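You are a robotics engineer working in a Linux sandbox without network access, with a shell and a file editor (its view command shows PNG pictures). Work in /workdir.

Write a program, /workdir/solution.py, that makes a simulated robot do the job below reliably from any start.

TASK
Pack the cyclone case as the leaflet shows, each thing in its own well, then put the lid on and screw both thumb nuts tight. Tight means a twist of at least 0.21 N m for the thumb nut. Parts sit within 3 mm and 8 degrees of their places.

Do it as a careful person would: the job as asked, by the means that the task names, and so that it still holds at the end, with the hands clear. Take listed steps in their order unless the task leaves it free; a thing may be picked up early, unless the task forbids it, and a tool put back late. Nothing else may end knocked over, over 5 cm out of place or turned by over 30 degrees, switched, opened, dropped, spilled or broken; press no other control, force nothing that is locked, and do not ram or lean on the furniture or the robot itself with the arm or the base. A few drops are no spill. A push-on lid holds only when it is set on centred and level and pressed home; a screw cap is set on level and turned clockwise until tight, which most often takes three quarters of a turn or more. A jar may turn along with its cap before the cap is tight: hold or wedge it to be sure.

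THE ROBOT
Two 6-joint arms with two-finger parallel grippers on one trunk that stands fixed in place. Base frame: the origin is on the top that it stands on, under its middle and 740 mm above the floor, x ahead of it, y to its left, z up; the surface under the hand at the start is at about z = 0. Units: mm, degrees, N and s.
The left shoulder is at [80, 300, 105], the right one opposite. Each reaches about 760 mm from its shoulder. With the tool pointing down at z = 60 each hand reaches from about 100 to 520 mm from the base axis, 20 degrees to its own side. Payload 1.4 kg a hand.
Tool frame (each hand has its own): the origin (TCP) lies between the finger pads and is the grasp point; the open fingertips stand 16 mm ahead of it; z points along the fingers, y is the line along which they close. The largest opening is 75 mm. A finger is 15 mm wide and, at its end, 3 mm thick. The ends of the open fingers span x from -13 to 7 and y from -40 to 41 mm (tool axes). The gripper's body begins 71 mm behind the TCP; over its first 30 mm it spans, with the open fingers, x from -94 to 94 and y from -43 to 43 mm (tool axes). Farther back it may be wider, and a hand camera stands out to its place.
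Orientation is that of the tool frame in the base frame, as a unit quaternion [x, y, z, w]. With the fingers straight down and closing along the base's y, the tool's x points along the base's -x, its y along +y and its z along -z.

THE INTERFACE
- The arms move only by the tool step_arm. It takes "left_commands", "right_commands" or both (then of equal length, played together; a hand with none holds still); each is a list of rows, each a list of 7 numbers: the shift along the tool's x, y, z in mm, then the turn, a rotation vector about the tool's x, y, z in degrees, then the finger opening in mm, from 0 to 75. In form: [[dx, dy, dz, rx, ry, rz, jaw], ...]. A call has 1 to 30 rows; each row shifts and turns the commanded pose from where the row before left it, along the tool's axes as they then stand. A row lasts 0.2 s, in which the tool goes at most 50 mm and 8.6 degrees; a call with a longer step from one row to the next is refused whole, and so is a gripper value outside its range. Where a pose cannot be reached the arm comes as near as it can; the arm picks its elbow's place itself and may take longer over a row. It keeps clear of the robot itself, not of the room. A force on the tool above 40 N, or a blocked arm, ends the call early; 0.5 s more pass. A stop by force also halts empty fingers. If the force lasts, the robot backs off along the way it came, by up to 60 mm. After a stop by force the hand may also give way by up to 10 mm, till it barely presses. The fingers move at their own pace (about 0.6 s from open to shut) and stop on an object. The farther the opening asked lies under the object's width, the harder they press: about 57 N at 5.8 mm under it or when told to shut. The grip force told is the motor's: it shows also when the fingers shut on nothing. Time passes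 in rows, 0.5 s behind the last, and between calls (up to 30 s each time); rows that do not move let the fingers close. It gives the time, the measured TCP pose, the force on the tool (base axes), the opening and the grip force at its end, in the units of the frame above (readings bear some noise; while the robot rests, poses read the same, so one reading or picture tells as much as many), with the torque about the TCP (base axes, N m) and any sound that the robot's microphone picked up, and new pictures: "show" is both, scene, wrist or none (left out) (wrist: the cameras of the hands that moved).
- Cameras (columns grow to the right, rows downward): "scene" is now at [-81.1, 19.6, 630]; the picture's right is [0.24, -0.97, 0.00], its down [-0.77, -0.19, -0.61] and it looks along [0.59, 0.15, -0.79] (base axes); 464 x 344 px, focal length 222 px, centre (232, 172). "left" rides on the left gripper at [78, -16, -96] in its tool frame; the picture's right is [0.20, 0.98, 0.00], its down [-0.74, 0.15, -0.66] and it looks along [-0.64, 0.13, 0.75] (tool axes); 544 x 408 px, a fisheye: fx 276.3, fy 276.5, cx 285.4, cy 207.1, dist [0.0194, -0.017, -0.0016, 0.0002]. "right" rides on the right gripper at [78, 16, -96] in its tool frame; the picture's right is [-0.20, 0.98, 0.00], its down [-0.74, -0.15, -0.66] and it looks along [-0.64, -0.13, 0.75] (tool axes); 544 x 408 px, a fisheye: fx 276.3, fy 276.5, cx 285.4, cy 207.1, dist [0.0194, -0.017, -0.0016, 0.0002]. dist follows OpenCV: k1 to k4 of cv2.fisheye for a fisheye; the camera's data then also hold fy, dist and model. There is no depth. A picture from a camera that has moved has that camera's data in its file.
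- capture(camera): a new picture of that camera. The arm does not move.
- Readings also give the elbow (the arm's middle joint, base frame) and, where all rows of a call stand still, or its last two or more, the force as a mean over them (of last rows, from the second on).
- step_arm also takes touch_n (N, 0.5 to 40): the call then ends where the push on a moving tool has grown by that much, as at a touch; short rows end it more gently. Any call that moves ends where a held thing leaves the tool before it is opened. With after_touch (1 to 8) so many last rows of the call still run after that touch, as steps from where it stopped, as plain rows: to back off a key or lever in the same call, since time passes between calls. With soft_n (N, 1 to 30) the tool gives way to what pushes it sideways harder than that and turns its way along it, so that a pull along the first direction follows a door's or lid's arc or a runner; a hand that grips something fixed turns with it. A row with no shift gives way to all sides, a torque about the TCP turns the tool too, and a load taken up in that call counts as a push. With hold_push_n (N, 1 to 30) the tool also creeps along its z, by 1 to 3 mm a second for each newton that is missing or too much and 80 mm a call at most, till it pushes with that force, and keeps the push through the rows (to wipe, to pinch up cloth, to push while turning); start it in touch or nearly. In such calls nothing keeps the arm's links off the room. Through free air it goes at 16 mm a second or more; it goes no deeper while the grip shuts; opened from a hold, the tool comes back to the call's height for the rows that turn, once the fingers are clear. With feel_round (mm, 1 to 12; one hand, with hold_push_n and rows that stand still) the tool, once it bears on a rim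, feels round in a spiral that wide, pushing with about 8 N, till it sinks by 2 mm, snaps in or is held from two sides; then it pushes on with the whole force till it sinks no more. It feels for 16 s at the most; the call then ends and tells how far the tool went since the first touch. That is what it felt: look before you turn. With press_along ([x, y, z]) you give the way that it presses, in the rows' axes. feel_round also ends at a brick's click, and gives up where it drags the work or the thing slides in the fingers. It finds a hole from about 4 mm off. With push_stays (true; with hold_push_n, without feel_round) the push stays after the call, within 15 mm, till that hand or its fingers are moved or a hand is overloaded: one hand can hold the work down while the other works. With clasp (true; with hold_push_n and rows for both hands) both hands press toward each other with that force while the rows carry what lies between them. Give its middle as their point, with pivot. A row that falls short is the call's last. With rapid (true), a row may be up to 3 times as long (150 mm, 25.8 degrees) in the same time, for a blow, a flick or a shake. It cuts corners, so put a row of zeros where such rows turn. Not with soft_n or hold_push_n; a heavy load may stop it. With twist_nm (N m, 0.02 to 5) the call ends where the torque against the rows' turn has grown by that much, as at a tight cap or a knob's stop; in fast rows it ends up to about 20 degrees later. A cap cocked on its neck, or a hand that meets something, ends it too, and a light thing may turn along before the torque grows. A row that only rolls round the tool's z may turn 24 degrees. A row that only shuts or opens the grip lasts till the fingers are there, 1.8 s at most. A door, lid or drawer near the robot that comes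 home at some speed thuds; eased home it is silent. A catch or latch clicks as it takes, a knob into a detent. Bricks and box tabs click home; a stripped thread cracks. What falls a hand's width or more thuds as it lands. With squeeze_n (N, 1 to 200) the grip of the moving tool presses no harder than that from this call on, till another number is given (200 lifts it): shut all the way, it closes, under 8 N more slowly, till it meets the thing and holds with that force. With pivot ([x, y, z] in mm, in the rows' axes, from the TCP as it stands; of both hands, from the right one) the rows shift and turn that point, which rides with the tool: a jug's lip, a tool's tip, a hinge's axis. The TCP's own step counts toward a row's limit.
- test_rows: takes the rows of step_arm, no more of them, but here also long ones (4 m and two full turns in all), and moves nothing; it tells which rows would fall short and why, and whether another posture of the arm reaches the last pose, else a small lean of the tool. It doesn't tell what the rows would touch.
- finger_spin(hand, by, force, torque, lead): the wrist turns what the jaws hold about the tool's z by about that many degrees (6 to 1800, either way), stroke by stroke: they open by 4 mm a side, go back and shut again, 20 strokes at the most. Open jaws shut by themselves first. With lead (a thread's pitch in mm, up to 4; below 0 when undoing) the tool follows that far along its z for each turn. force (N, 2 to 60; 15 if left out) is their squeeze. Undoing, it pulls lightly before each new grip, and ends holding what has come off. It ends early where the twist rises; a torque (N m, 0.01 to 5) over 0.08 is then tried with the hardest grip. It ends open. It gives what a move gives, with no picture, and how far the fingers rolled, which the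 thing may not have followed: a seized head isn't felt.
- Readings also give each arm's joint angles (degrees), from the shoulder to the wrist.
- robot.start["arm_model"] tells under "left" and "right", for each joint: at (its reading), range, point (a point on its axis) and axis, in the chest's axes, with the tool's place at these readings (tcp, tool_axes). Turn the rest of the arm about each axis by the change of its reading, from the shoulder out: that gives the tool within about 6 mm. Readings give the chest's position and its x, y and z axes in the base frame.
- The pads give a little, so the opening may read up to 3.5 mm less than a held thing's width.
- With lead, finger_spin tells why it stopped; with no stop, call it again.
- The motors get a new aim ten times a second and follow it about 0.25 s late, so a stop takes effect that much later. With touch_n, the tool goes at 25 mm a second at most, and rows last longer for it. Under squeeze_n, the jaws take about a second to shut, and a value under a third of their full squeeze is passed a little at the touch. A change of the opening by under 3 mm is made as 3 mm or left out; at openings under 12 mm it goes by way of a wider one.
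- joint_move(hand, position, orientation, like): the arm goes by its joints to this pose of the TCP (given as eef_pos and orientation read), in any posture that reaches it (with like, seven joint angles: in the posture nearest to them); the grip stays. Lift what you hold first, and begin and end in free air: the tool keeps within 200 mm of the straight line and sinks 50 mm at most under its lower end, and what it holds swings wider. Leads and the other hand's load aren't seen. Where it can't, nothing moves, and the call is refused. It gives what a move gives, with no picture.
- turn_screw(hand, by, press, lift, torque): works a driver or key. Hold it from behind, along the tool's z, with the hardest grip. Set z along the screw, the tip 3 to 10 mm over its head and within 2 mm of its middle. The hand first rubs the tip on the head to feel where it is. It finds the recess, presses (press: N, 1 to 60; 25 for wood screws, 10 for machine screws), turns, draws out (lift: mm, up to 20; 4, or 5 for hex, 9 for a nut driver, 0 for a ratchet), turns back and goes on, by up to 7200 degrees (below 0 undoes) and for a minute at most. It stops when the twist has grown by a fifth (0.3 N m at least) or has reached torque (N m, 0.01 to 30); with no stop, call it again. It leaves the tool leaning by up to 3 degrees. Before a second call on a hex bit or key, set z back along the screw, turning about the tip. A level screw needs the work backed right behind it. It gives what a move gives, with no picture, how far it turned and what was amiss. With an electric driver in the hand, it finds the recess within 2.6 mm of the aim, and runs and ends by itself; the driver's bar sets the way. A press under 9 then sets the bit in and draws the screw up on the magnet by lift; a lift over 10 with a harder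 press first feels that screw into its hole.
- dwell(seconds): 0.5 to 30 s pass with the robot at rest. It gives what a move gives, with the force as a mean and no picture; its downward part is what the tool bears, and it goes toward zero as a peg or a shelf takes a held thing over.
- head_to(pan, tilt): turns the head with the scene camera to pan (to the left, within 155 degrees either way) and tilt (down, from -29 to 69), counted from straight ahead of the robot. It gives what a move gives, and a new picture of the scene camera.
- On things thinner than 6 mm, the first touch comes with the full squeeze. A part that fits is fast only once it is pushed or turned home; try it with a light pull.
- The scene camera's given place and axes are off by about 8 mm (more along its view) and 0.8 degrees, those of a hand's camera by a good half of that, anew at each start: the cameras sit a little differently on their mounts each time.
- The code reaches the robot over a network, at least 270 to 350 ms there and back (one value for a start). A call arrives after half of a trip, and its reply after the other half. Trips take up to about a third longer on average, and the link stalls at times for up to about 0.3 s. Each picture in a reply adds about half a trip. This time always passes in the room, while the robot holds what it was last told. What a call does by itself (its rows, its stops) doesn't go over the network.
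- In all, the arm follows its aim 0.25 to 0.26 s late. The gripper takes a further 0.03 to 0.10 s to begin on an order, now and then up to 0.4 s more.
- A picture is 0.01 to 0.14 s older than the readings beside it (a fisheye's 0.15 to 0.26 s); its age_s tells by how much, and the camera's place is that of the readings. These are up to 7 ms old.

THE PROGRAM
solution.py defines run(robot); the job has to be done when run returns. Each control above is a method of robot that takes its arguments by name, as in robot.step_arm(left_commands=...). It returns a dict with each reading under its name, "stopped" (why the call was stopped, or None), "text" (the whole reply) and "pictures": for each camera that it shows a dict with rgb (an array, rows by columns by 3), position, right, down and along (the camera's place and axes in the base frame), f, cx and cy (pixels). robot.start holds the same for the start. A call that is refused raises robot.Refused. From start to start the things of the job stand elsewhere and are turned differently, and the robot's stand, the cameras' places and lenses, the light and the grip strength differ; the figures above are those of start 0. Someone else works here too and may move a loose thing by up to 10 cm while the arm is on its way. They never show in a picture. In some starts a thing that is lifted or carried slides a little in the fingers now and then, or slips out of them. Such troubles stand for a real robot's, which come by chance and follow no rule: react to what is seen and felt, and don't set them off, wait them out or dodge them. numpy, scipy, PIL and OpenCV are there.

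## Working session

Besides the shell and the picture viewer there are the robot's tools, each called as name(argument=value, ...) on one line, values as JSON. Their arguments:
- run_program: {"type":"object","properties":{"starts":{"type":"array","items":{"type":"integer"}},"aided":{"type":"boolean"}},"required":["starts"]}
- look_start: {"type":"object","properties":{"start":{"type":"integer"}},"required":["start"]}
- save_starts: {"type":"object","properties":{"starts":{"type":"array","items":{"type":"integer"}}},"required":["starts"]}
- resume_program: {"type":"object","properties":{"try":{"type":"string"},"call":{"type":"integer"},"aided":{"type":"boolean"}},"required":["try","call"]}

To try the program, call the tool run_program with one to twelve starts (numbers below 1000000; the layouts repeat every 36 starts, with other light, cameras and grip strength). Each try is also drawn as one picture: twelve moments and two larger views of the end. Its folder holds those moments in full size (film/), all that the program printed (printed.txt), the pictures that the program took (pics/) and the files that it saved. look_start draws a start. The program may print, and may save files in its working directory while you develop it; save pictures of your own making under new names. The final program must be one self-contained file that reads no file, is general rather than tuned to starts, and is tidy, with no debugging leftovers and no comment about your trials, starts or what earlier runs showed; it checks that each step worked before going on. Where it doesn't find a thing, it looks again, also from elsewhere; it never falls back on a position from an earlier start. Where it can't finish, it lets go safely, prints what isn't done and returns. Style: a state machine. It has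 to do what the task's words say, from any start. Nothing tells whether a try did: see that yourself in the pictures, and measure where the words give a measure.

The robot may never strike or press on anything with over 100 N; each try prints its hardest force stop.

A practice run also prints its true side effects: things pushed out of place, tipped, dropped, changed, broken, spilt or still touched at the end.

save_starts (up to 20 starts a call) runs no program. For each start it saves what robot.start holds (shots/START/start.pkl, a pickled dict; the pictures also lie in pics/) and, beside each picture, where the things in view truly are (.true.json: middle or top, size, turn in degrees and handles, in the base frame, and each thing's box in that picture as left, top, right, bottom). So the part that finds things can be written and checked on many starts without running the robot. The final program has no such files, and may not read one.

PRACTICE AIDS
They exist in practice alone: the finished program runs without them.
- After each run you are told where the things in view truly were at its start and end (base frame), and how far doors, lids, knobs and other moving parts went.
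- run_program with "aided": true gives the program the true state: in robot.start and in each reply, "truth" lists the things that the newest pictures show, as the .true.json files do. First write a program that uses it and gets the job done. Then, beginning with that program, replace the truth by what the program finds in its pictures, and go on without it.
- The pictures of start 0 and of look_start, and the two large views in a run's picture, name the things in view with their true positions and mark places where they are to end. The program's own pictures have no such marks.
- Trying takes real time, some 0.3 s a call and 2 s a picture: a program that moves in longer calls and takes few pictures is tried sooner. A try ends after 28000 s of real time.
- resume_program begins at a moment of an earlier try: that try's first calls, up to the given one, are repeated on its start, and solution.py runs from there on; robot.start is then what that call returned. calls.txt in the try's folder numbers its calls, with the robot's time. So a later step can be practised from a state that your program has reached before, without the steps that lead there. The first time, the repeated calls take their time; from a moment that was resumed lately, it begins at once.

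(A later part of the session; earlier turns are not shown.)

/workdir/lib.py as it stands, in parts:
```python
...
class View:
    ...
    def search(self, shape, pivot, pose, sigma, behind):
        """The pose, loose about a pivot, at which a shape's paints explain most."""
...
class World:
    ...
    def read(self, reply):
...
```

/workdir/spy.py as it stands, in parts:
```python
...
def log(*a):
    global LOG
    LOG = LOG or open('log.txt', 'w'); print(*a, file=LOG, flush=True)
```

```bash
cd /workdir; cat src/d_move.py
```

```text
# ---------------------------------------------------------------- room to move

FAR = 30.0


def cloud(shape, count):
    """Corners and surface samples of a shape."""
    corners = np.vstack([s.points[::1 + len(s.points) // 20] for s in shape.solids if s.bulky])
    return np.vstack([corners, shape.skin(count)[0]])


CLOUDS = {kind: cloud(shape, 60 + int(shape.radius)) for kind, shape in SHAPES.items()}
CLOUDS["lid"] = np.vstack([CLOUDS["lid"], *(np.linspace(a, b, 20) for a, b in SHAPES["lid"].solids[0].ends if a[2] + b[2] < 1)])
FINGER_CLOUDS = [cloud(Shape(*finger.solids[:2]), 200) for finger in FINGERS]
FINGER_TIPS = FINGERS[0].solids[0].points
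HAND_CLOUD = {hand: np.vstack([cloud(GRIPPER, 220), cloud(STALK[hand], 110)]) for hand in HANDS}
LINK_CLOUDS = [cloud(UPPER_ARM, 40), cloud(FOREARM, 90), cloud(WRIST_BLOCK, 60)]


class Room:
    """How clear one arm, and what it holds, stays of everything else."""

    def __init__(self, world, hand, without=(), extra=(), parked=True):
        self.hand, self.floor, tool, other = hand, world.floor, world.tool[hand], HANDS[hand == "left"]
        self.parts = [(LEAFLET_BULK if b.kind == "leaflet" else SHAPES[b.kind], b.pose())
                      for b in world.present() if b not in without and b.parent is not tool]
        self.parts += [(POLE, EYE), (FOOT, shift(*BASE[other][:2])), *extra]
        self.foot = [(FOOT, shift(*BASE[hand][:2]))]
        self.other_arm = world.arm_parts(other, parked)
        self.loads = [apply(inv(tool.pose()) @ b.pose(), CLOUDS[b.kind]) for b in world.present() if b.parent is tool]

    @staticmethod
    def gaps(points, parts):
        """For each row of points, the least distance to the parts, FAR at most."""
        flat = points.reshape(-1, 3)
        x, y, z = np.float32(flat.T)
        gap = np.full(len(flat), FAR)
        for shape, pose in parts:
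            corners = apply(pose, shape.box)
            low, high = corners.min(0) - FAR, corners.max(0) + FAR
            i = np.flatnonzero((z < high[2]) & (x > low[0]) & (x < high[0]) & (y > low[1]) & (y < high[1]))
            if len(i):
                gap[i] = np.minimum(gap[i], shape.distance(apply(inv(pose), flat[i])))
        return gap.reshape(points.shape[:-1]).min(-1)

    def around(self, points):
        return np.minimum(self.gaps(points, self.parts + self.foot), points[..., 2].min(-1) + 2 - self.floor)

    def fingers(self, tools, opening):
        return self.around(np.concatenate([apply(tools @ shift(y=side * opening / 2), c) for c, side in zip(FINGER_CLOUDS, (-1, 1))], -2))

    def rest(self, q):
        """Clearance of all but the fingers; links farther from the fingertips need more."""
        *frames, tools = links(self.hand, q)
        hand = apply(tools, HAND_CLOUD[self.hand])
        arm = np.concatenate([apply(f, c) for f, c in zip(frames, LINK_CLOUDS)], -2)
        return np.min([self.around(hand) - 2, self.gaps(arm, self.parts) - 8,
                       self.gaps(np.concatenate([hand, arm], -2), self.other_arm) - 5,
                       self.gaps(apply(inv(frames[0]), hand), [(UPPER_ARM, EYE)]) + 10], 0)

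    def clearance(self, q, opening):
        tools = forward(self.hand, q)
        return np.min([self.rest(q), self.fingers(tools, opening), *(self.around(apply(tools, load)) for load in self.loads)], 0)

    def route(self, start, goal, opening):
        """Joint angles along a clear way through the air, or None."""
        ends = self.clearance(np.array([start, goal]), opening)
        tucked = [np.array([[q[0], shoulder, elbow, 80, 0, q[5]] for q in (start, goal)])
                  for shoulder, elbow in ((20, -35), (0, -15), (-20, 5), (-10, -35), (-35, -5), (-45, 15), (-35, -40))]
        lifted = [np.array([start, goal]) - (0, shoulder, elbow, 0, 0, 0) for shoulder, elbow in ((6, 3), (14, 4), (24, -6), (24, 10))]
        ways = [[start, goal]] + [[start, *via[pick], goal] for via in lifted + tucked for pick in ([0], [1], [0, 1])]
        ways += [[start, up[0], *via, up[1], goal] for up in lifted[1:3] for via in tucked]
        ways.sort(key=lambda w: norm(np.diff(w, axis=0)).sum())
        ways += [[start, *(lifted[1] + RANDOM.normal(0, (12, 14, 14, 25, 20, 30), (2, 6))), goal] for _ in range(150)]
        best, most = None, -6.0
        for way in ways:
            if len(way) > 2 and slack(np.array(way[1:-1])).min() < 1:
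                continue
            path = resample(self.hand, np.array(way), 22, 8)
            spots = place(forward(self.hand, path))
            wanted = np.minimum(18, np.minimum(*(end + 0.15 * norm(spots - spots[k]) for end, k in zip(ends - 1, (0, -1)))))
            gap = self.clearance(path, opening)
            spare = np.min(gap - wanted)
            if spare >= 0:
                return path
            if spare > most and gap.min() > min(*ends, 6) - 1:
                best, most = path, spare
        return best


def resample(hand, way, step, swing):
    """Joint angles along straight joint moves, at most so many mm and degrees of the tool apart."""
    dense = np.vstack([np.linspace(a, b, 8, endpoint=False) for a, b in zip(way, way[1:])] + [way[-1]])
    tools = forward(hand, dense)
    moves = untwist(inv(tools[:-1]) @ tools[1:])
    run = np.r_[0, np.cumsum(np.maximum(norm(moves[:, 3:]) / step, norm(moves[:, :3]) / swing) + 1e-9)]
    at = np.linspace(0, run[-1], int(np.ceil(run[-1])) + 1)
    return np.stack([np.interp(at, run, joint) for joint in dense.T], -1)


def line(start, goal, count=8):
    """Poses along a straight move."""
    share = np.linspace(0, 1, count + 1)[:, None]
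    return start @ twist(share * untwist(inv(start) @ goal))


def viewpoints(room, target, distance, now, shun=(), slant=0):
    """Joint angles from which the hand's camera sees a point at about some slant from above, the best first."""
    bearing, tilt, roll = (a.ravel() for a in np.meshgrid(np.arange(0, 360, 20), np.arange(8, 70, 10), np.arange(0, 360, 20)))
    sight = shift(*target) @ turn(2, bearing) @ turn(1, 180 - tilt) @ shift(z=-distance)
    q = inverse(room.hand, sight @ turn(2, roll) @ turn(0, -14) @ inv(MOUNT[room.hand]))
    cost = abs(tilt - slant) + 0.04 * norm(q - now) + slant * (1 + (sight @ turn(2, roll))[:, 2, 1]) / 6
    for eye in shun:
        cost += np.maximum(0, 35 - between(place(sight) - target, eye - target)) * 2
    i = np.flatnonzero(slack(q) > 4)
    i = i[np.argsort(cost[i])][:150]
    return q[i[room.clearance(q[i], 75) > 18]] if len(i) else q[i]


# ---------------------------------------------------------------- moving
# A joint trails its command by an offset, by its play in the way it last went, and by the load.

PLAY = np.array([0.2, 0.65, 0.55, 0.38, 0.42, 0.38])
STIFFNESS = np.radians(np.radians([80e3, 80e3, 80e3, 10e3, 10e3, 10e3]))
SCATTER = np.array([0.15, 0.15, 0.15, 0.8, 0.8, 0.8])
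CREEP = 0.25
STILL = np.zeros((1, 6))


class Arm:
    """Drives one arm to true poses, and learns how it trails its commands."""

    def __init__(self, robot, world, hand):
        self.robot, self.world, self.hand = robot, world, hand
        self.joints, self.tool = world.joints[hand], world.tool[hand]
        self.reply, self.jaw = robot.start, 75.0
        self.lag = Filter()
        self.offset, self.play, self.load = (self.lag.new_slot() for _ in range(3))
        self.lag.x[self.play] = PLAY
        self.lag.blur(self.play, PLAY / 4)
        self.command = Frame(self.lag, None, tool_of(self.reply, hand), SCATTER / 3)

    def pose(self):
        return self.tool.pose()

    def angles(self):
        return self.joints.angles()

    def reading(self, name):
        return np.array(self.reply[f"{self.hand}_{name}"])

    def take(self, reply, lost=False):
        """Notes a reply; lost tells that the robot has changed the commanded pose by itself."""
        self.reply = reply
        self.world.read(reply)
        if lost or reply["stopped"] or "out of reach" in reply["text"]:
            pose = tool_of(reply, self.hand)
            exact = "commanded pose is now the measured one" in reply["text"] + str(reply["stopped"])
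            self.command.put(None, pose, pose, SCATTER * (1 if exact else 8))
            return False
        return True

    def rows(self, rows, **options):
        """Plays rows of turns and shifts; tells whether they ran to their end."""
        for row in rows:
            self.command.offset = self.command.offset @ twist(row)
        rows = [[*map(float, row[3:]), *map(float, row[:3]), float(self.jaw)] for row in rows]
        return self.take(self.robot.step_arm(**{self.hand + "_commands": rows}, **options), "hold_push_n" in options)

    def weigh(self, sigma):
        """Forgets the load; it may now be about so many newtons."""
        self.lag.fade(self.load, 0.0, np.r_[np.zeros(5), sigma])

    def trailing(self, q, way):
        """How the joints' lags depend on the unknowns of the lag filter."""
        pose, slope = slopes(self.hand, q)
        load = np.zeros((6, 6))
        load[:, 5] = pose[2, :3] @ slope[3:] / STIFFNESS
        return np.hstack([np.eye(6), np.diag(way), load, np.zeros((6, 6))])

    def aimed(self):
        """The joint angles of the commanded pose."""
        q = np.nan_to_num(inverse(self.hand, self.command.pose()))
        return q if norm(q - self.joints.read) < 25 else self.joints.read

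    def drive(self, aims, **options):
        """Commands the joints through some angles; tells whether they ran to their end."""
        margin = np.sqrt(self.lag.cov[self.command.slot, self.command.slot][0, 0])
        aims = [self.aimed(), *np.clip(aims, LOW + margin, HIGH - margin)]
        aims = np.vstack([resample(self.hand, np.array(pair), 44, 7.6)[1:] for pair in zip(aims, aims[1:])])
        poses = np.concatenate([self.command.pose()[None], forward(self.hand, aims)])
        rows = untwist(inv(poses[:-1]) @ poses[1:])
        return all(self.rows(part, **options) for part in np.array_split(rows, (len(rows) + 29) // 30))

    def follow(self, path, step=40.0, swing=6.5, free=True, **options):
        """Goes through true joint angles; tells whether it got to their end.  Free is without contact."""
        before = mark = self.joints.read
        aims = []
        for q in resample(self.hand, path, step, swing)[1:] - (self.angles() - before):
            mark = np.clip(mark, q - CREEP, q + CREEP)
            way = (q - mark) / CREEP
            aims.append(q + self.trailing(q, way) @ self.lag.x)
        if not self.drive(aims, **options):
            return False
        self.lag.fade(self.offset, np.exp(-norm(self.joints.read - before) / 150), PLAY / 2)
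        if free:
            self.learn(way)
        return True

    def learn(self, way):
        lag = self.trailing(self.joints.read, way)
        pose, slope = slopes(self.hand, self.joints.read + lag @ self.lag.x)
        rows = slope @ lag - np.linalg.solve(adjoint(pose), self.command.screws())
        noise = np.hstack([np.diag(SCATTER), slope * PLAY * (0.9 - 0.6 * abs(way))])
        self.lag.measure(rows, untwist(inv(pose) @ self.command.pose()), noise)

    def steer(self, goals, tip, spin):
        """Joint angles that bring a frame on the tool as near as they can to one pose after another."""
        tip = inv(self.joints.pose()) @ self.pose() @ tip
        error, weight = self.angles() - self.joints.read, np.array([1.0, 1.0, spin, 2.0, 2.0, 1.0])
        path = [self.angles()]
        for goal in goals:
            q = path[-1]
            for _ in range(3):
                pose, slope = slopes(self.hand, q, tip)
                system = np.vstack([slope * weight[:, None], 0.3 * np.eye(6)])
                miss = np.r_[untwist(inv(pose) @ goal) * weight, np.zeros(6)]
                q = q + lsq_linear(system, miss, (LOW + 0.7 + error - q, HIGH - 0.7 + error - q), "bvls").x
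            path.append(q)

    def straight(self, *goals, tip=EYE, spin=1.0, step=20.0, **options):
        """Moves a frame on the tool along straight lines through poses."""
        starts = (self.pose() @ tip, *goals)
        poses = np.concatenate([line(a, b, 1 + int(norm(place(b) - place(a)) / 12))[1:] for a, b in zip(starts, goals)])
        return self.follow(self.steer(poses, tip, spin), step, **options)

    def plunge(self, high, low, tolerance, tip=EYE, spin=1.0):
        """Moves a frame on the tool to one pose and straight on to another; tells whether it wasn't stopped.

        Each joint comes to the first pose the way that it goes on, so its play is taken up and its lag is measured.
        """
        top, bottom = self.steer([high, low], tip, spin)[1:] - (self.angles() - self.joints.read)
        way = np.sign(bottom - top)
        lag, run_up = self.trailing(top, way) @ self.lag.x, (bottom - top) / 2 + way * (2.6 * PLAY + 0.2)
        aside = slopes(self.hand, top, tip)[1] * np.array([0.1, 0.1, 0.7 * spin, 1, 1, 0.1])[:, None]
        lags = []
        while len(lags) < 3 and self.drive(top + lag - np.outer([1, 1, 0.5, 0.25, 0.1, 0], run_up)):
            lags.append(self.aimed() - self.joints.read)
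            lag = np.mean(lags, 0)
            if norm(aside @ (top - self.joints.read)) < tolerance:
                break
        if not self.reply["stopped"]:
            self.drive(top + lag + np.outer([0.08, 0.25, 0.5, 0.75, 0.92, 1], bottom - top))
        return not self.reply["stopped"]

    def miss(self, goal, tip=EYE):
        """Turn and shift, in base axes, from a frame on the tool to a goal."""
        pose = self.pose() @ tip
        return (untwist(inv(pose) @ goal).reshape(2, 3) @ pose[:3, :3].T).ravel()

    def set_jaw(self, opening, **options):
        self.jaw = opening
        self.rows(STILL, **options)

    def look(self, kinds=(), fallen=()):
        self.rows(STILL, show="wrist")
        return self.world.observe(self.hand, self.reply["pictures"][self.hand], kinds, fallen)
```

```bash
cd /workdir; cat > fl.py <<'E'
import sys,re
run,upto=sys.argv[1],int(sys.argv[2]);L=open('runs/%s/log.txt'%run).read().split('\n')
k=[i for i,l in enumerate(L) if l.startswith('[%d '%upto)][-1]
j=max(i for i in range(k) if 'choose > approach' in L[i])
for l in L[j:k+1]:
    if 'lower 49' in l: continue
    l=re.sub(r'(plunge fit \w+).*->',r'\1 ->',l);print(l[:150])
E
python fl.py 029_start12 355; python fl.py 029_start13 442;  python fl.py 029_start15 227; python fl.py 029_start16 625; python fl.py 029_start20 275; python fl.py 029_start16 962
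```

```text
[294 626] choose > approach candle left cost 25 lean 60 open 52 at [751 233 28] -> (-60, -71) cpu 0
[296 632]    look candle loose fit 3.9 18/20 err [-0.5 0.5 -0.7] tilt 0/0
[298 635]    look candle loose fit 3.7 45/59 err [-0.4 0.5 -0.6] tilt 0/0
[302 644]    plunge approach candle [0.4 0.4 2.9 -0.1] [0.0 -0.4 1.5 -0.6] [0.1 -0.0 -0.5 2.0] -> [0.1 0.2 -1.0 -3.6] F [2 0 2]
[303 645] approach > grip  cpu 0
[303 645]    at 
[304 647] grip > lift 28.9 cpu 0
[306 650]    look candle held fit 3.5 28/49 err [-1.0 1.9 0.3] tilt 2/2
[306 650] lift > carry  cpu 0
[308 655]    look candle held fit 0.3 39/49 err [-0.8 -0.8 -0.6] tilt 1/1
[308 655] carry > fit  cpu 1
[310 658]    look candle held fit 1.9 35/48 err [-0.4 -0.6 -0.5] tilt 1/1
[312 663]    plunge fit candle -> [4.5 -1.1 2.6 -10.4] F [-5 3 10]
[314 665]    look candle held fit 1.8 28/47 err [-0.4 -0.0 -0.2] tilt 1/1
[317 672]    plunge fit candle -> [4.6 -7.2 3.4 -11.3] F [-2 -1 5]
[319 674]    look candle held fit 1.9 26/50 err [-0.9 -0.8 0.0] tilt 3/1
[321 679]    plunge fit candle -> [5.1 -6.6 2.0 -11.1] F [1 0 4]
[323 681]    look candle held fit 1.5 35/49 err [0.2 -0.6 -0.5] tilt 0/2
[327 690]    plunge fit candle -> [3.7 -6.9 2.9 -11.2] F [-2 -1 4]
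[329 692]    look candle held fit 1.5 35/49 err [0.2 -0.7 -0.6] tilt 0/2
[333 701]    plunge fit candle -> [3.5 -7.7 3.5 -11.2] F [-3 -0 3]
[335 703]    look candle held fit 1.6 38/50 err [-0.4 -0.9 -0.7] tilt 0/2
[337 707]    plunge fit candle -> [1.6 -8.3 0.8 -11.3] F [-2 -0 4]
[339 709]    look candle held fit 1.6 39/51 err [-0.5 -0.2 -0.5] tilt 0/2
[343 718]    plunge fit candle -> [2.6 -6.6 2.4 -11.4] F [-1 -1 5]
[345 720]    look candle held fit 1.5 37/49 err [-0.1 -0.2 -0.8] tilt 0/2
[349 729]    plunge fit candle -> [1.8 -7.4 1.1 -11.1] F [-2 -0 4]
[351 731]    look candle held fit 1.7 37/52 err [-0.2 -0.1 -0.6] tilt 0/2
[355 740]    plunge fit candle -> [2.6 -1.7 1.7 -10.3] F [-4 3 7]
[355 740] SETBACK fit Setback("the candle doesn't go into its seat")
[355 740] fit > recover  cpu 5
[380 815] choose > approach candle left cost 20 lean 50 open 52 at [713 273 28] -> (-60, -71) cpu 0
[382 820]    look candle loose fit 3.8 19/21 err [-0.3 0.3 -0.7] tilt 0/0
[384 822]    look candle loose fit 3.7 52/61 err [-0.3 0.3 -0.7] tilt 0/0
[388 831]    plunge approach candle [0.2 0.3 -0.1 3.4] [-0.2 1.7 0.2 10.7] [0.0 -1.9 -0.3 -5.1] -> [0.2 -0.1 0.3 0.1] F [11 0 1]
[388 831] approach > grip  cpu 0
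[388 831]    at 
[389 833] grip > lift 28.8 cpu 0
[391 836]    look candle held fit 3.4 34/65 err [0.2 -0.2 0.4] tilt 2/1
[391 836] lift > carry  cpu 0
[393 840]    look candle held fit 0.5 37/54 err [0.3 -1.7 0.2] tilt 1/2
[393 840] carry > fit  cpu 0
[395 843]    look candle held fit 2.5 45/56 err [0.6 -1.4 0.1] tilt 1/1
[398 850]    plunge fit candle -> [4.0 -9.1 1.5 -12.3] F [-1 -1 6]
[400 852]    look candle held fit 2.6 36/55 err [0.0 -1.1 0.2] tilt 1/2
[402 856]    plunge fit candle -> [3.0 -7.4 2.3 -11.8] F [-3 -0 7]
[404 859]    look candle held fit 2.4 40/55 err [0.2 -2.0 0.3] tilt 0/2
[407 865]    plunge fit candle -> [2.6 -7.5 3.1 -11.9] F [-0 0 4]
[409 868]    look candle held fit 2.6 36/54 err [0.3 -2.0 0.2] tilt 0/3
[412 874]    plunge fit candle -> [1.6 -7.0 3.1 -11.6] F [-1 -0 6]
[414 876]    look candle held fit 2.5 34/44 err [0.3 -2.2 0.7] tilt 0/3
[418 885]    plunge fit candle -> [2.1 -7.5 2.3 -11.7] F [-2 -0 4]
[420 887]    look candle held fit 2.5 32/46 err [0.1 -1.6 -0.2] tilt 0/3
[424 896]    plunge fit candle -> [1.2 -7.8 3.6 -11.9] F [-1 0 7]
[426 898]    look candle held fit 2.6 32/45 err [0.1 -1.2 0.3] tilt 0/3
[430 907]    plunge fit candle -> [1.8 -8.1 3.3 -11.7] F [-1 -1 5]
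[432 909]    look candle held fit 2.6 30/46 err [-0.3 -1.8 0.4] tilt 0/4
[436 918]    plunge fit candle -> [1.0 -7.3 3.2 -11.7] F [-0 -1 6]
[438 920]    look candle held fit 2.2 30/43 err [0.1 -1.8 0.6] tilt 0/4
[442 928]    plunge fit candle -> [2.1 -7.6 2.7 -11.8] F [-2 0 6]
[442 928] SETBACK fit Setback("the candle doesn't go into its seat")
[442 928] fit > recover  cpu 3
[168 408] choose > approach flask left cost 15 lean 25 open 39 at [537 57 32] -> (107, 71) cpu 1
[170 412]    look flask loose fit 0.8 39/67 err [-0.1 0.6 -0.7] tilt 0/0
[172 416]    look flask loose fit 0.8 53/78 err [-0.1 0.6 -0.7] tilt 0/0
[174 420]    plunge approach flask [0.1 0.1 0.3 1.5] -> [0.1 0.7 -0.4 0.5] F [-1 1 -1]
[174 420] approach > grip  cpu 1
[174 420]    at 
[175 422] grip > lift 16.0 cpu 0
[177 425]    look flask held fit 1.2 62/87 err [0.4 0.3 -0.0] tilt 3/1
[177 425] lift > carry  cpu 0
[179 430]    look flask held fit 2.6 67/86 err [-0.0 0.6 -0.5] tilt 10/10
[179 430] carry > fit  cpu 0
[181 433]    look flask held fit 2.8 60/83 err [0.1 -0.2 -0.3] tilt 0/1
[185 442]    plunge fit flask -> [1.1 -1.6 -0.4 -10.3] F [2 -4 9]
[187 445]    look flask held fit 3.0 61/84 err [0.4 0.4 -0.3] tilt 0/1
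[191 454]    plunge fit flask -> [-0.3 -1.5 -0.9 -10.9] F [2 -3 8]
[193 456]    look flask held fit 2.9 62/88 err [0.2 0.5 -0.3] tilt 0/1
[196 462]    plunge fit flask -> [-0.3 -1.3 0.3 -10.9] F [3 -3 8]
[198 465]    look flask held fit 3.0 62/92 err [0.7 0.2 -0.4] tilt 0/1
[200 469]    plunge fit flask -> [-1.4 -1.4 0.0 -10.9] F [-2 4 2]
[202 472]    look flask held fit 2.9 61/88 err [0.6 0.2 -0.4] tilt 0/1
[205 479]    plunge fit flask -> [-0.7 -1.4 -0.2 -11.1] F [4 -5 9]
[207 481]    look flask held fit 2.8 66/89 err [1.4 0.1 0.2] tilt 0/1
[209 486]    plunge fit flask -> [-2.6 -1.2 1.0 -10.8] F [2 -2 6]
[211 488]    look flask held fit 3.0 64/88 err [0.4 0.3 -0.3] tilt 0/1
[215 497]    plunge fit flask -> [-0.9 -1.5 -1.1 -11.4] F [2 -3 8]
[217 499]    look flask held fit 2.9 62/87 err [0.9 0.1 0.2] tilt 0/1 -torch
[221 508]    plunge fit flask -> [-2.5 -1.2 -1.2 -10.9] F [2 -2 7]
[223 510]    look flask held fit 2.9 61/84 err [1.1 -0.4 -0.1] tilt 0/1
[227 519]    plunge fit flask -> [-1.0 -1.3 -0.3 -11.0] F [-2 4 2]
[227 519] SETBACK fit Setback("the flask doesn't go into its seat")
[227 519] fit > recover  cpu 5
[558 1162] choose > approach candle left cost 23 lean 57 open 52 at [727 216 28] -> (-60, -71) cpu 0
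[560 1168]    look candle loose fit 3.8 24/26 err [-0.5 0.8 -0.7] tilt 0/0
[562 1171]    look candle loose fit 3.4 46/63 err [-0.5 0.8 -0.7] tilt 0/0
[566 1180]    plunge approach candle [-0.4 -1.0 -1.4 -6.1] [0.2 -0.9 0.8 4.2] [0.4 1.8 2.3 9.4] -> [0.4 0.9 0.8 -3.9] F [1 -0 2]
[567 1182] approach > grip  cpu 0
[567 1182]    at 
[568 1184] grip > lift 28.7 cpu 0
[570 1187]    look candle held fit 3.7 34/55 err [-1.2 1.4 -2.0] tilt 1/2
[570 1187] lift > carry  cpu 0
[572 1192]    look candle held fit 0.8 36/52 err [0.6 -0.7 -0.2] tilt 1/1
[572 1192] carry > fit  cpu 0
[574 1195]    look candle held fit 2.5 40/52 err [0.5 -0.9 -0.2] tilt 1/1
[578 1204]    plunge fit candle -> [5.3 -8.8 2.7 -10.9] F [1 1 6]
[580 1206]    look candle held fit 2.3 36/49 err [0.3 -1.6 -0.4] tilt 0/2
[584 1215]    plunge fit candle -> [4.2 -7.5 2.5 -11.0] F [-1 0 5]
[586 1217]    look candle held fit 2.3 37/50 err [0.2 -1.4 -0.7] tilt 0/2
[590 1226]    plunge fit candle -> [3.5 -6.6 3.2 -11.2] F [-0 0 3]
[592 1228]    look candle held fit 2.3 36/50 err [0.3 -0.9 -0.5] tilt 0/2
[596 1237]    plunge fit candle -> [2.0 -7.0 2.0 -10.9] F [-2 -0 7]
[598 1239]    look candle held fit 2.4 43/52 err [0.3 -1.6 0.1] tilt 0/2
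[602 1248]    plunge fit candle -> [2.5 -7.7 2.6 -11.0] F [0 -0 5]
[604 1250]    look candle held fit 2.3 39/52 err [-0.1 -1.1 -0.3] tilt 0/3
[607 1257]    plunge fit candle -> [1.2 -5.1 2.7 -10.6] F [-1 -0 4]
[609 1260]    look candle held fit 2.1 34/50 err [0.3 -0.7 -0.4] tilt 0/2
[613 1268]    plunge fit candle -> [2.9 -8.1 2.2 -11.1] F [-2 -0 3]
[615 1271]    look candle held fit 2.3 40/50 err [0.4 -1.4 0.1] tilt 0/3
[619 1280]    plunge fit candle -> [1.4 -8.0 2.8 -11.1] F [-0 -1 4]
[621 1282]    look candle held fit 2.3 43/49 err [0.3 -1.5 0.0] tilt 0/3
[625 1291]    plunge fit candle -> [2.3 -0.5 1.2 -9.5] F [-5 2 8]
[625 1291] SETBACK fit Setback("the candle doesn't go into its seat")
[625 1291] fit > recover  cpu 4
[215 461] choose > approach radio left cost 6 lean 0 open 50 at [134 59 32] -> (-58, 21) cpu 3
[217 469]    look radio loose fit 2.7 88/119 err [-1.4 -2.2 1.1] tilt 0/0
[219 472]    look radio loose fit 2.6 104/158 err [-1.4 -2.1 1.1] tilt 0/0
[221 477]    plunge approach radio [-0.0 0.8 0.9 0.7] -> [-0.2 0.2 0.4 0.3] F [0 -0 2]
[221 477] approach > grip  cpu 1
[221 477]    at [0.2 0.4 0.3]
[222 478] grip > lift 27.5 cpu 0
[224 481]    look radio held fit 2.2 72/130 err [-2.4 -2.3 0.5] tilt 0/0
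[224 481] lift > carry  cpu 0
[226 487]    look radio held fit 3.0 70/122 err [0.0 0.6 2.0] tilt 11/10
[226 487] carry > fit  cpu 0
[228 490]    look radio held fit 2.9 83/128 err [0.1 1.1 1.2] tilt 0/1
[230 495]    plunge fit radio -> [-0.2 -2.1 0.8 -11.9] F [4 -2 5]
[232 497]    look radio held fit 2.9 73/111 err [-0.1 0.8 1.1] tilt 0/1
[236 506]    plunge fit radio -> [-0.1 -0.5 -0.0 -11.9] F [1 -1 4]
[238 508]    look radio held fit 2.8 91/127 err [0.2 0.8 1.1] tilt 0/1
[242 517]    plunge fit radio -> [0.0 0.3 0.9 -11.9] F [5 -3 4]
[244 519]    look radio held fit 2.8 79/112 err [-0.4 0.6 1.6] tilt 1/1
[248 528]    plunge fit radio -> [0.0 -1.4 0.0 -11.8] F [5 -3 4]
[250 530]    look radio held fit 3.0 74/106 err [0.3 0.4 1.5] tilt 1/1
[254 539]    plunge fit radio -> [-0.3 -1.7 -1.7 -11.1] F [1 -2 6]
[256 541]    look radio held fit 2.9 87/123 err [-0.3 0.9 1.1] tilt 1/1
[259 548]    plunge fit radio -> [-0.0 -0.5 1.2 -12.2] F [-0 0 2]
[261 550]    look radio held fit 2.9 88/125 err [0.1 0.8 0.8] tilt 0/1
[265 558]    plunge fit radio -> [-0.5 -1.1 -1.7 -12.8] F [8 -5 6]
[267 561]    look radio held fit 2.9 86/117 err [0.1 0.7 0.7] tilt 0/1
[269 565]    plunge fit radio -> [-0.3 -2.3 0.0 -11.5] F [3 -2 3]
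[271 568]    look radio held fit 2.9 92/124 err [-0.0 0.2 1.4] tilt 1/1
[275 576]    plunge fit radio -> [-0.1 -0.6 -0.5 -11.9] F [4 -3 5]
[275 576] SETBACK fit Setback("the radio doesn't go into its seat")
[275 576] fit > recover  cpu 3
[902 1960] choose > approach nut left cost 10 lean 10 open 54 at [374 -96 10] -> (-122.0, 0) cpu 1
[905 1971]    look nut loose fit 3.5 49/56 
[907 1974]    look nut loose fit 2.1 37/54 
[909 1978]    plunge approach nut [0.1 -1.5 0.4 0.0] -> [-0.3 -0.1 -1.4 0.4] F [-2 4 2]
[909 1978] approach > grip  cpu 0
[909 1978]    at 
[910 1980] grip > lift 30.7 cpu 0
[912 1983]    look nut held fit 1.3 21/45 
[912 1983] lift > carry  cpu 0
[915 1995]    look nut held fit 2.3 20/47 
[915 1995] carry > fit  cpu 0
[916 1997]    lower 111 foot [0.4 -0.3 111.3] tilt 0.1 F [-3 0 0]
[917 1998]    look nut held fit 1.8 18/46 
[921 2007]    plunge fit nut -> [3.3 0.1 1.1 -9.8] F [2 -0 6]
[922 2008]    lower 111 foot [0.1 0.5 112.3] tilt 0.4 F [-2 2 -2]
[923 2009]    look nut held fit 1.9 19/44 
[927 2018]    plunge fit nut -> [2.6 -0.8 1.2 -10.1] F [2 0 7]
[928 2019]    lower 111 foot [1.0 -0.5 108.7] tilt 0.4 F [-1 1 -2]
[929 2020]    look nut held fit 2.0 23/44 
[931 2025]    plunge fit nut -> [2.5 -0.5 1.6 -10.6] F [2 0 7]
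[932 2026]    lower 111 foot [-0.9 -0.7 113.1] tilt 0.2 F [-7 0 -4]
[933 2027]    look nut held fit 2.1 23/45 
[937 2036]    plunge fit nut -> [2.2 -0.7 1.2 -10.6] F [3 -1 7]
[938 2037]    lower 111 foot [-0.1 1.1 113.1] tilt 0.4 F [-6 0 -3]
[939 2038]    look nut held fit 1.9 21/44 
[943 2046]    plunge fit nut -> [2.8 -0.7 2.7 -10.1] F [-3 -0 4]
[944 2048]    lower 111 foot [-0.3 -1.7 109.9] tilt 0.4 F [-4 0 -3]
[945 2049]    look nut held fit 2.0 20/44 
[947 2053]    plunge fit nut -> [2.3 -0.0 0.9 -8.0] F [-0 1 5]
[948 2054]    lower 111 foot [-0.9 1.1 112.0] tilt 0.3 F [0 1 -2]
[949 2056]    look nut held fit 2.3 15/44 
[952 2062]    plunge fit nut -> [3.0 -0.1 1.9 -8.3] F [1 -0 6]
[953 2063]    lower 111 foot [0.5 0.8 112.7] tilt 0.2 F [-9 1 -5]
[954 2064]    look nut held fit 1.8 19/44 
[956 2069]    plunge fit nut -> [2.2 -0.5 1.2 -8.9] F [1 1 6]
[957 2070]    lower 111 foot [1.5 -0.2 108.5] tilt 0.4 F [-3 1 -4]
[958 2071]    look nut held fit 2.1 18/44 
[962 2080]    plunge fit nut -> [3.7 0.1 1.1 -8.5] F [4 -0 7]
[962 2080] SETBACK fit Setback("the nut doesn't go into its seat")
[962 2080] fit > recover  cpu 2
```

```bash
cd /workdir; cat > st3.py <<'E'
import re,glob,sys
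rows=[]
for f in sorted(glob.glob('runs/%s_start*/log.txt'%sys.argv[1])):
    n=0;E=[];M=[]
    for l in open(f):
        m=re.search(r'choose > approach (\w+) (\w+) cost (\d+) lean (\d+)',l)
        if m: lean=int(m[4]);hand=m[2]
        m=re.search(r'look \w+ held fit .* err \[(.*?)\]',l)
        if m: e=list(map(float,m[1].split()))
        m=re.search(r'plunge fit (\w+).*-> \[(.*?)\]',l)
        if m: n+=1;k=m[1];E.append(e);M.append(list(map(float,m[2].split())))
        if re.search(r'\] fit > ',l) and n:
            import numpy as np
            rows.append((k,lean,n+(10 if 'recover' in l else 0),f.split('/')[1][9:],hand,np.mean(E,0).round(1),np.mean(M[:-1] or M,0).round(1)));n=0;E=[];M=[]
for r in sorted(rows,key=lambda r:r[:3]):
    if r[0] not in('lid',) and (r[0]!='battery' or r[2]>1): print(*r)
E
python st3.py 029
```

```text
bandage 0 1 11 right [-0.1 -0.1 -0.4] [ 1.3  0.  -0.4  0.2]
bandage 0 1 12 left [ 0.   0.  -0.7] [0.3 0.2 0.7 0.2]
bandage 0 1 14 left [ 0.7  0.2 -0.1] [ 0.2  1.3  0.2 -0.5]
bandage 0 1 16 left [ 0.5  0.4 -0.2] [-0.1 -0.3  0.4 -2.1]
bandage 0 1 17 left [ 0.  -0.4 -0.8] [ 0.6  0.6  1.2 -0.7]
bandage 0 1 19 left [-0.2  0.1 -0.9] [ 0.7  0.3  0.3 -0.4]
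bandage 0 1 20 right [-0.3 -0.6 -0.6] [0.  0.6 0.  0.7]
bandage 0 1 22 left [-0.3  0.  -1.4] [-0.4  0.9 -1.   0.6]
bandage 5 1 13 left [ 0.8 -0.2 -0.3] [ 0.2  0.8  0.7 -1.2]
battery 0 2 14 left [ 0.   0.1 -0.6] [  0.3  -2.4   0.3 -11.5]
battery 0 2 15 left [-0.3  0.7 -0.9] [ -0.6  -2.   -1.7 -11.8]
battery 0 2 22 left [ 0.   0.4 -1. ] [ -0.1   0.3   1.  -11.1]
battery 15 2 14 left [ 0.   0.1 -0.6] [ -0.2  -0.8   1.6 -11.8]
battery 15 2 22 left [ 0.4  0.2 -1. ] [ -1.4   0.2  -0.5 -12. ]
battery 20 2 13 left [ 0.   0.2 -1. ] [ -1.1   0.5  -0.6 -11.1]
battery 20 2 20 left [ 0.6 -0.3 -1.2] [ -3.3  -0.9   0.5 -13.1]
battery 25 2 17 left [ 0.4  0.4 -0.8] [ -3.3  -1.7  -1.2 -11.7]
battery 25 3 20 left [ 0.3  0.4 -1. ] [ -3.2  -1.8  -0.4 -12.4]
candle 0 1 11 left [-0.4 -0.8 -7.4] [ 1.6 -0.6  0.1 -0.2]
candle 0 1 11 left [-0.5 -1.4  0.7] [ 1.5  0.8  1.1 -0.2]
candle 0 1 12 left [0.3 0.9 0. ] [ 2.   0.1 -0.1  0. ]
candle 0 1 12 left [-0.2 -0.1  0.1] [ 0.4  0.  -0.1 -1.3]
candle 0 1 13 left [ 1.  -0.2 -0.5] [1.4 0.6 0.3 1.1]
candle 0 1 14 left [ 0.5 -0.3  0. ] [-2.4  0.7 -0.6 -0.8]
candle 0 1 14 left [ 0.7 -0.2 -0.4] [-0.9  0.9 -0.8 -0.3]
candle 0 1 14 left [ 1.1 -0.4 -0.4] [ 1.5  0.7 -0.2  0. ]
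candle 0 1 16 left [-0.2 -0.2 -0.6] [-0.7  1.2 -0.4  1.3]
candle 0 1 16 left [ 0.4 -0.5 -1. ] [ 1.6 -0.1  1.4  0. ]
candle 0 1 17 left [ 0.8  0.6 -0.6] [ 1.2 -0.3 -1.4  0.5]
candle 0 1 19 left [ 0.6  0.1 -0.5] [-1.6 -0.1 -0.9 -0.8]
candle 0 1 19 left [ 0.4  0.  -0.4] [-0.6  0.8  0.3  0.9]
candle 0 1 20 left [-0.7  0.4 -0.3] [-0.9  0.9 -0.5 -0.6]
candle 0 1 20 left [-1.3  0.4 -0.5] [-0.7  0.5 -0.7  0.9]
candle 0 1 20 left [ 0.6  0.7 -1.5] [ 1.6  0.5 -0.6 -0.6]
candle 0 1 22 left [ 0.6 -0.2 -0.4] [-1.7  0.7 -0.8  0.8]
candle 0 2 13 left [-0.2 -0.4  0.3] [ -1.9   0.4   0.2 -12.3]
candle 0 2 16 left [ 0.2 -1.1  0.4] [ -1.    0.1   0.4 -11.6]
candle 0 3 17 left [-0.1  0.  -3.8] [ 1.  -0.8  0.8 -8.2]
candle 5 1 17 left [ 1.8  0.1 -0.2] [1.  0.9 0.3 0.7]
candle 20 1 19 left [-0.4 -0.6  0.4] [3.1 0.2 0.1 1.7]
candle 25 3 22 left [ 1.1 -0.6 -0.2] [ -0.6  -1.5   0.  -11.7]
candle 36 1 11 right [-0.2 -0.4 -1. ] [4.  0.1 0.6 1.6]
candle 40 4 13 left [ 1.2 -1.5  0. ] [ -0.3  -3.    1.3 -12. ]
candle 50 19 13 left [ 0.2 -1.7  0.3] [  2.2  -7.7   2.8 -11.8]
candle 50 19 13 left [ 0.2 -1.3  0.4] [  2.3  -8.6   2.3 -11.9]
candle 57 19 16 left [ 0.3 -1.2 -0.3] [  2.9  -7.4   2.6 -11. ]
candle 57 19 16 left [ 0.4 -1.2 -0.1] [  2.2  -7.9   2.6 -11.2]
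candle 60 1 12 left [-0.5 -0.5 -0.3] [3.1 0.  0.3 0.1]
candle 60 19 12 left [-0.3 -0.5 -0.5] [  3.4  -6.5   2.3 -11.1]
candle 62 1 22 left [0.8 0.4 2.5] [ 4.8  1.6 -1.1  0. ]
flask 0 1 13 left [ 0.5 -0.2 -0.4] [ 0.5 -0.1  0.   1. ]
flask 0 1 15 right [-0.1  0.5  0.2] [ 0.3  0.1 -1.1  0.5]
flask 0 1 16 left [-0.9  0.3  0.2] [-0.3  0.4  0.9  1.2]
flask 0 1 22 left [-0.1  0.4 -0.8] [0.4 0.1 0.9 1.5]
flask 15 2 17 left [ 0.6  0.2 -0. ] [ -0.3  -1.3   0.5 -11.7]
flask 25 7 20 left [ 1.1 -0.7 -0.1] [ -3.6  -1.3   0.3 -11.2]
flask 25 19 15 left [ 0.6  0.1 -0.2] [ -1.   -1.4  -0.3 -10.9]
flask 26 1 19 right [ 0.5  0.1 -0.6] [-1.3 -0.3  0.5  0.4]
flask 30 1 11 left [ 0.2 -0.1 -0.1] [-5.5  0.7  0.2 -1. ]
flask 35 1 12 left [-0.2 -0.1 -0.2] [ 0.7 -0.7 -0.2 -0.8]
flask 40 1 14 left [ 0.4 -0.4 -0.1] [-3.  -0.1  0.4 -1.7]
matchbox 0 1 13 left [ 0.1 -0.9 -0.9] [-0.1 -0.4 -0.9 -0.3]
matchbox 0 1 14 left [ 1.  -0.4 -0.6] [-0.1  0.1  0.6 -0.2]
matchbox 0 2 11 right [-0.7 -0.4 -1.2] [ -0.1  -0.6  -0.6 -10. ]
matchbox 0 2 16 left [-0.2 -0.1 -0.6] [  0.3  -1.3   0.2 -11.1]
matchbox 0 6 22 left [ 1.3 -0.2 -0.8] [ -0.2  -0.6  -0.  -10.1]
matchbox 5 1 20 left [-0.7 -0.2 -0.1] [-0.1 -0.7  0.6  0.2]
matchbox 25 3 12 right [-0.3  0.1 -0.3] [  0.2  -1.6  -0.6 -12.1]
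matchbox 25 5 17 left [ 0.3  0.1 -0.1] [ -0.1  -1.   -0.4 -11.5]
matchbox 30 2 19 left [0.5 0.2 0.1] [  0.4  -6.1   4.2 -11.8]
nut 0 1 11 right [-0.7 -0.1 -0.9] [ 1.1  0.5 -0.6 -4.6]
nut 0 1 12 left [-0.4  0.  -0.5] [ 1.3 -1.8  0.  -5.5]
nut 0 1 14 left [ 0.7  0.2 -0.1] [-1.2  0.5  1.4 -4.1]
nut 0 1 14 left [ 0.7  0.2 -0.1] [-0.4 -1.  -0.2 -6.5]
nut 0 1 16 left [ 0.  -0.3 -0.5] [ 1.2 -0.4  0.3 -5.9]
nut 0 1 19 left [ 0.5  0.1 -0.3] [-0.9 -0.8  0.5 -5.5]
nut 0 1 20 right [-0.7 -0.2 -0.1] [-2.5 -0.5 -0.1 -5.6]
nut 0 1 22 left [ 1.3 -0.3 -0.6] [-0.9  0.1  1.8 -5.1]
nut 0 2 13 left [ 0.1 -0.9 -0.9] [ 1.  -0.5  1.  -9.7]
nut 0 2 17 left [0.6 0.4 0. ] [ -1.   -1.9   0.1 -11.3]
nut 10 1 13 right [ 0.1 -0.9 -0.9] [-0.8  0.6 -1.2 -5.8]
nut 10 6 16 left [ 0.  -0.3 -0.5] [ 2.5  0.1  1.4 -9.8]
nut 10 19 16 left [ 0.  -0.3 -0.5] [ 2.6 -0.4  1.5 -9.6]
nut 10 19 17 left [0.6 0.4 0. ] [  2.5  -0.1   2.  -11.3]
nut 20 1 17 left [0.6 0.4 0. ] [-1.2 -0.5  0.1 -5.1]
nut 20 2 20 left [-0.7 -0.2 -0.1] [-0.2 -1.2  0.  -9.2]
nut 25 1 12 left [-0.4  0.  -0.5] [-4.5  0.  -0.3 -4.5]
nut 25 1 19 left [ 0.5  0.1 -0.3] [-4.6 -1.  -0.7 -4.2]
nut 25 2 22 left [ 1.3 -0.3 -0.6] [-5.  -0.8  0.7 -9.6]
nut 30 1 11 right [-0.7 -0.1 -0.9] [-0.5  0.1  0.  -5.7]
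radio 0 1 12 left [0.2 0.2 0.9] [-0.2  0.5 -0.8  0.1]
radio 0 1 15 left [ 0.5 -0.2  1.5] [-0.2 -0.7 -0.5 -1.5]
radio 0 1 17 left [-0.6 -0.1  1.5] [-0.1  0.1  0.3 -0.5]
radio 0 1 19 left [ 0.2 -0.2  1.7] [ 0.1 -0.1  0.3 -1.3]
radio 0 2 20 left [-0.   0.6  1.1] [  0.   -0.9  -1.3 -11.8]
radio 0 3 16 left [0.4 0.4 0.9] [ -0.1  -1.2  -0.8 -11. ]
radio 0 5 13 left [-0.1 -0.2  1.1] [ -0.2  -2.3  -0.1 -11.2]
radio 0 5 14 left [-0.   0.1  1.4] [ -0.1  -1.1   0.  -11.3]
radio 0 8 22 left [-0.1 -0.3  1.8] [ -0.2  -2.4  -0.1 -11.6]
radio 0 19 20 left [0.  0.7 1.2] [ -0.2  -1.2  -0.1 -11.9]
radio 32 1 11 left [-0.8 -0.5  1.4] [ 0.2 -0.2 -0.3 -0.6]
tin 0 1 12 left [-0.4  0.4 -0.6] [ 0.2 -0.2 -0.3 -0.7]
tin 0 1 17 left [ 1.1 -0.4 -0.2] [-0.1 -0.1 -0.2 -0.9]
tin 0 1 19 left [ 1.7  0.7 -1.6] [ 0.  -1.   0.3 -3.4]
tin 0 1 20 left [0.5 0.1 1. ] [0.4 0.8 0.  2.7]
tin 0 1 20 left [0.  0.6 0.1] [-0.4 -0.4 -0.2 -2.4]
tin 0 2 11 right [ 0.2 -0.2  1. ] [  0.2  -0.9  -1.  -12.3]
tin 0 3 14 left [ 8.3  1.3 -3.5] [ 0.1 -0.4 -0.1 -8.6]
tin 0 4 22 left [-0.1  0.5  0.8] [ -0.2   0.2   0.9 -11.3]
tin 0 6 13 left [ 0.4 -0.4  0.5] [ -0.2  -0.8   0.7 -11.5]
tin 25 1 13 left [ 0.6  0.5 -0.2] [ 0.  -0.2  0.8  0.5]
tin 25 1 14 left [ 0.9  0.1 -0.4] [-0.1  0.  -0.3 -0.5]
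tin 28 1 16 left [ 0.3  0.2 -0.3] [ 0.1  0.1 -1.3  0.4]
tin 30 2 11 left [ 0.4 -0.  -0.7] [  0.1  -1.1   0.5 -10.7]
tin 35 1 22 left [ 0.7 -0.2 -0.1] [ 0.  -0.4  0.   0.2]
tin 36 2 19 left [-0.2  0.4 -0.2] [ -0.3  -3.3   0.2 -10.8]
tin 40 2 12 left [-0.4 -0.1 -1. ] [ -0.1  -2.4  -0.4 -10.5]
tin 46 1 17 left [-0.1  0.3  0. ] [-0.1  0.2  0.4  0.3]
tin 60 1 16 left [-1.5 -0.4 -1.2] [-0.2 -0.9  0.  -0.1]
torch 0 1 11 right [-0.7 -0.6 -0.5] [-0.1 -1.   0.3  0.6]
torch 0 1 12 left [-0.4  0.   0. ] [-0.1 -0.5 -0.7 -1.4]
torch 0 1 14 left [0.6 0.  0. ] [-0.3  0.6  0.  -1.4]
torch 0 1 15 left [0.  0.2 0.8] [ 0.   0.1  0.8 -1.5]
torch 0 1 19 left [0.5 0.5 0.4] [-0.3 -0.1  1.  -2.1]
torch 0 1 22 left [-0.1  0.4  0.7] [ 0.  -0.1 -0.1 -2.1]
torch 0 2 13 left [0.3 0.  0.2] [-0.2 -0.8 -1.5 -5.1]
torch 0 2 17 left [0.6 0.7 0.4] [ 0.  -0.1  0.6 -6.7]
torch 0 4 20 left [ 0.  -0.2  0.6] [ 0.  -0.6  0.5 -3. ]
torch 0 19 16 left [-0.1  0.3  0.2] [-0.1 -0.3  0.1 -2.7]
torch 0 19 16 left [-0.   0.2  0.2] [-0.1 -0.1  0.  -2.7]
torch 0 19 16 left [-0.1  0.3  0.1] [-0.1 -0.1  0.1 -3.6]
torch 10 3 16 left [ 0.7  0.3 -0.1] [ 0.1  0.2 -0.6 -0.6]
tube 0 1 12 left [-0.7 -0.4  0.1] [-1.4  0.3 -0.7  0.9]
tube 0 1 14 left [-0.2 -0.2  0.7] [-1.2 -0.4 -0.6  0.9]
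tube 0 1 22 left [-0.5  0.1  0.7] [ 0.1  0.4 -0.4  0.6]
tube 0 2 16 left [-0.6  0.4 -0.2] [ -0.4  -0.8  -0.6 -11.6]
tube 20 1 11 left [-1.2  0.  -0.6] [ 3.2 -0.6 -0.7 -3.4]
tube 20 3 19 left [1.4 0.5 0.4] [ -1.1  -1.1   0.4 -11.9]
tube 35 1 17 left [1.8 0.2 0.5] [-3.1 -0.3  0.  -0.3]
tube 35 2 13 left [0.8 0.5 0. ] [  0.2  -0.4   1.7 -10.5]
tube 40 1 20 left [1.8 0.  0.1] [ 1.5 -0.2 -0.9  3.2]
tube 50 1 15 left [ 0.1  1.6 -0.6] [ 0.1 -0.3  0.5 -1. ]
```

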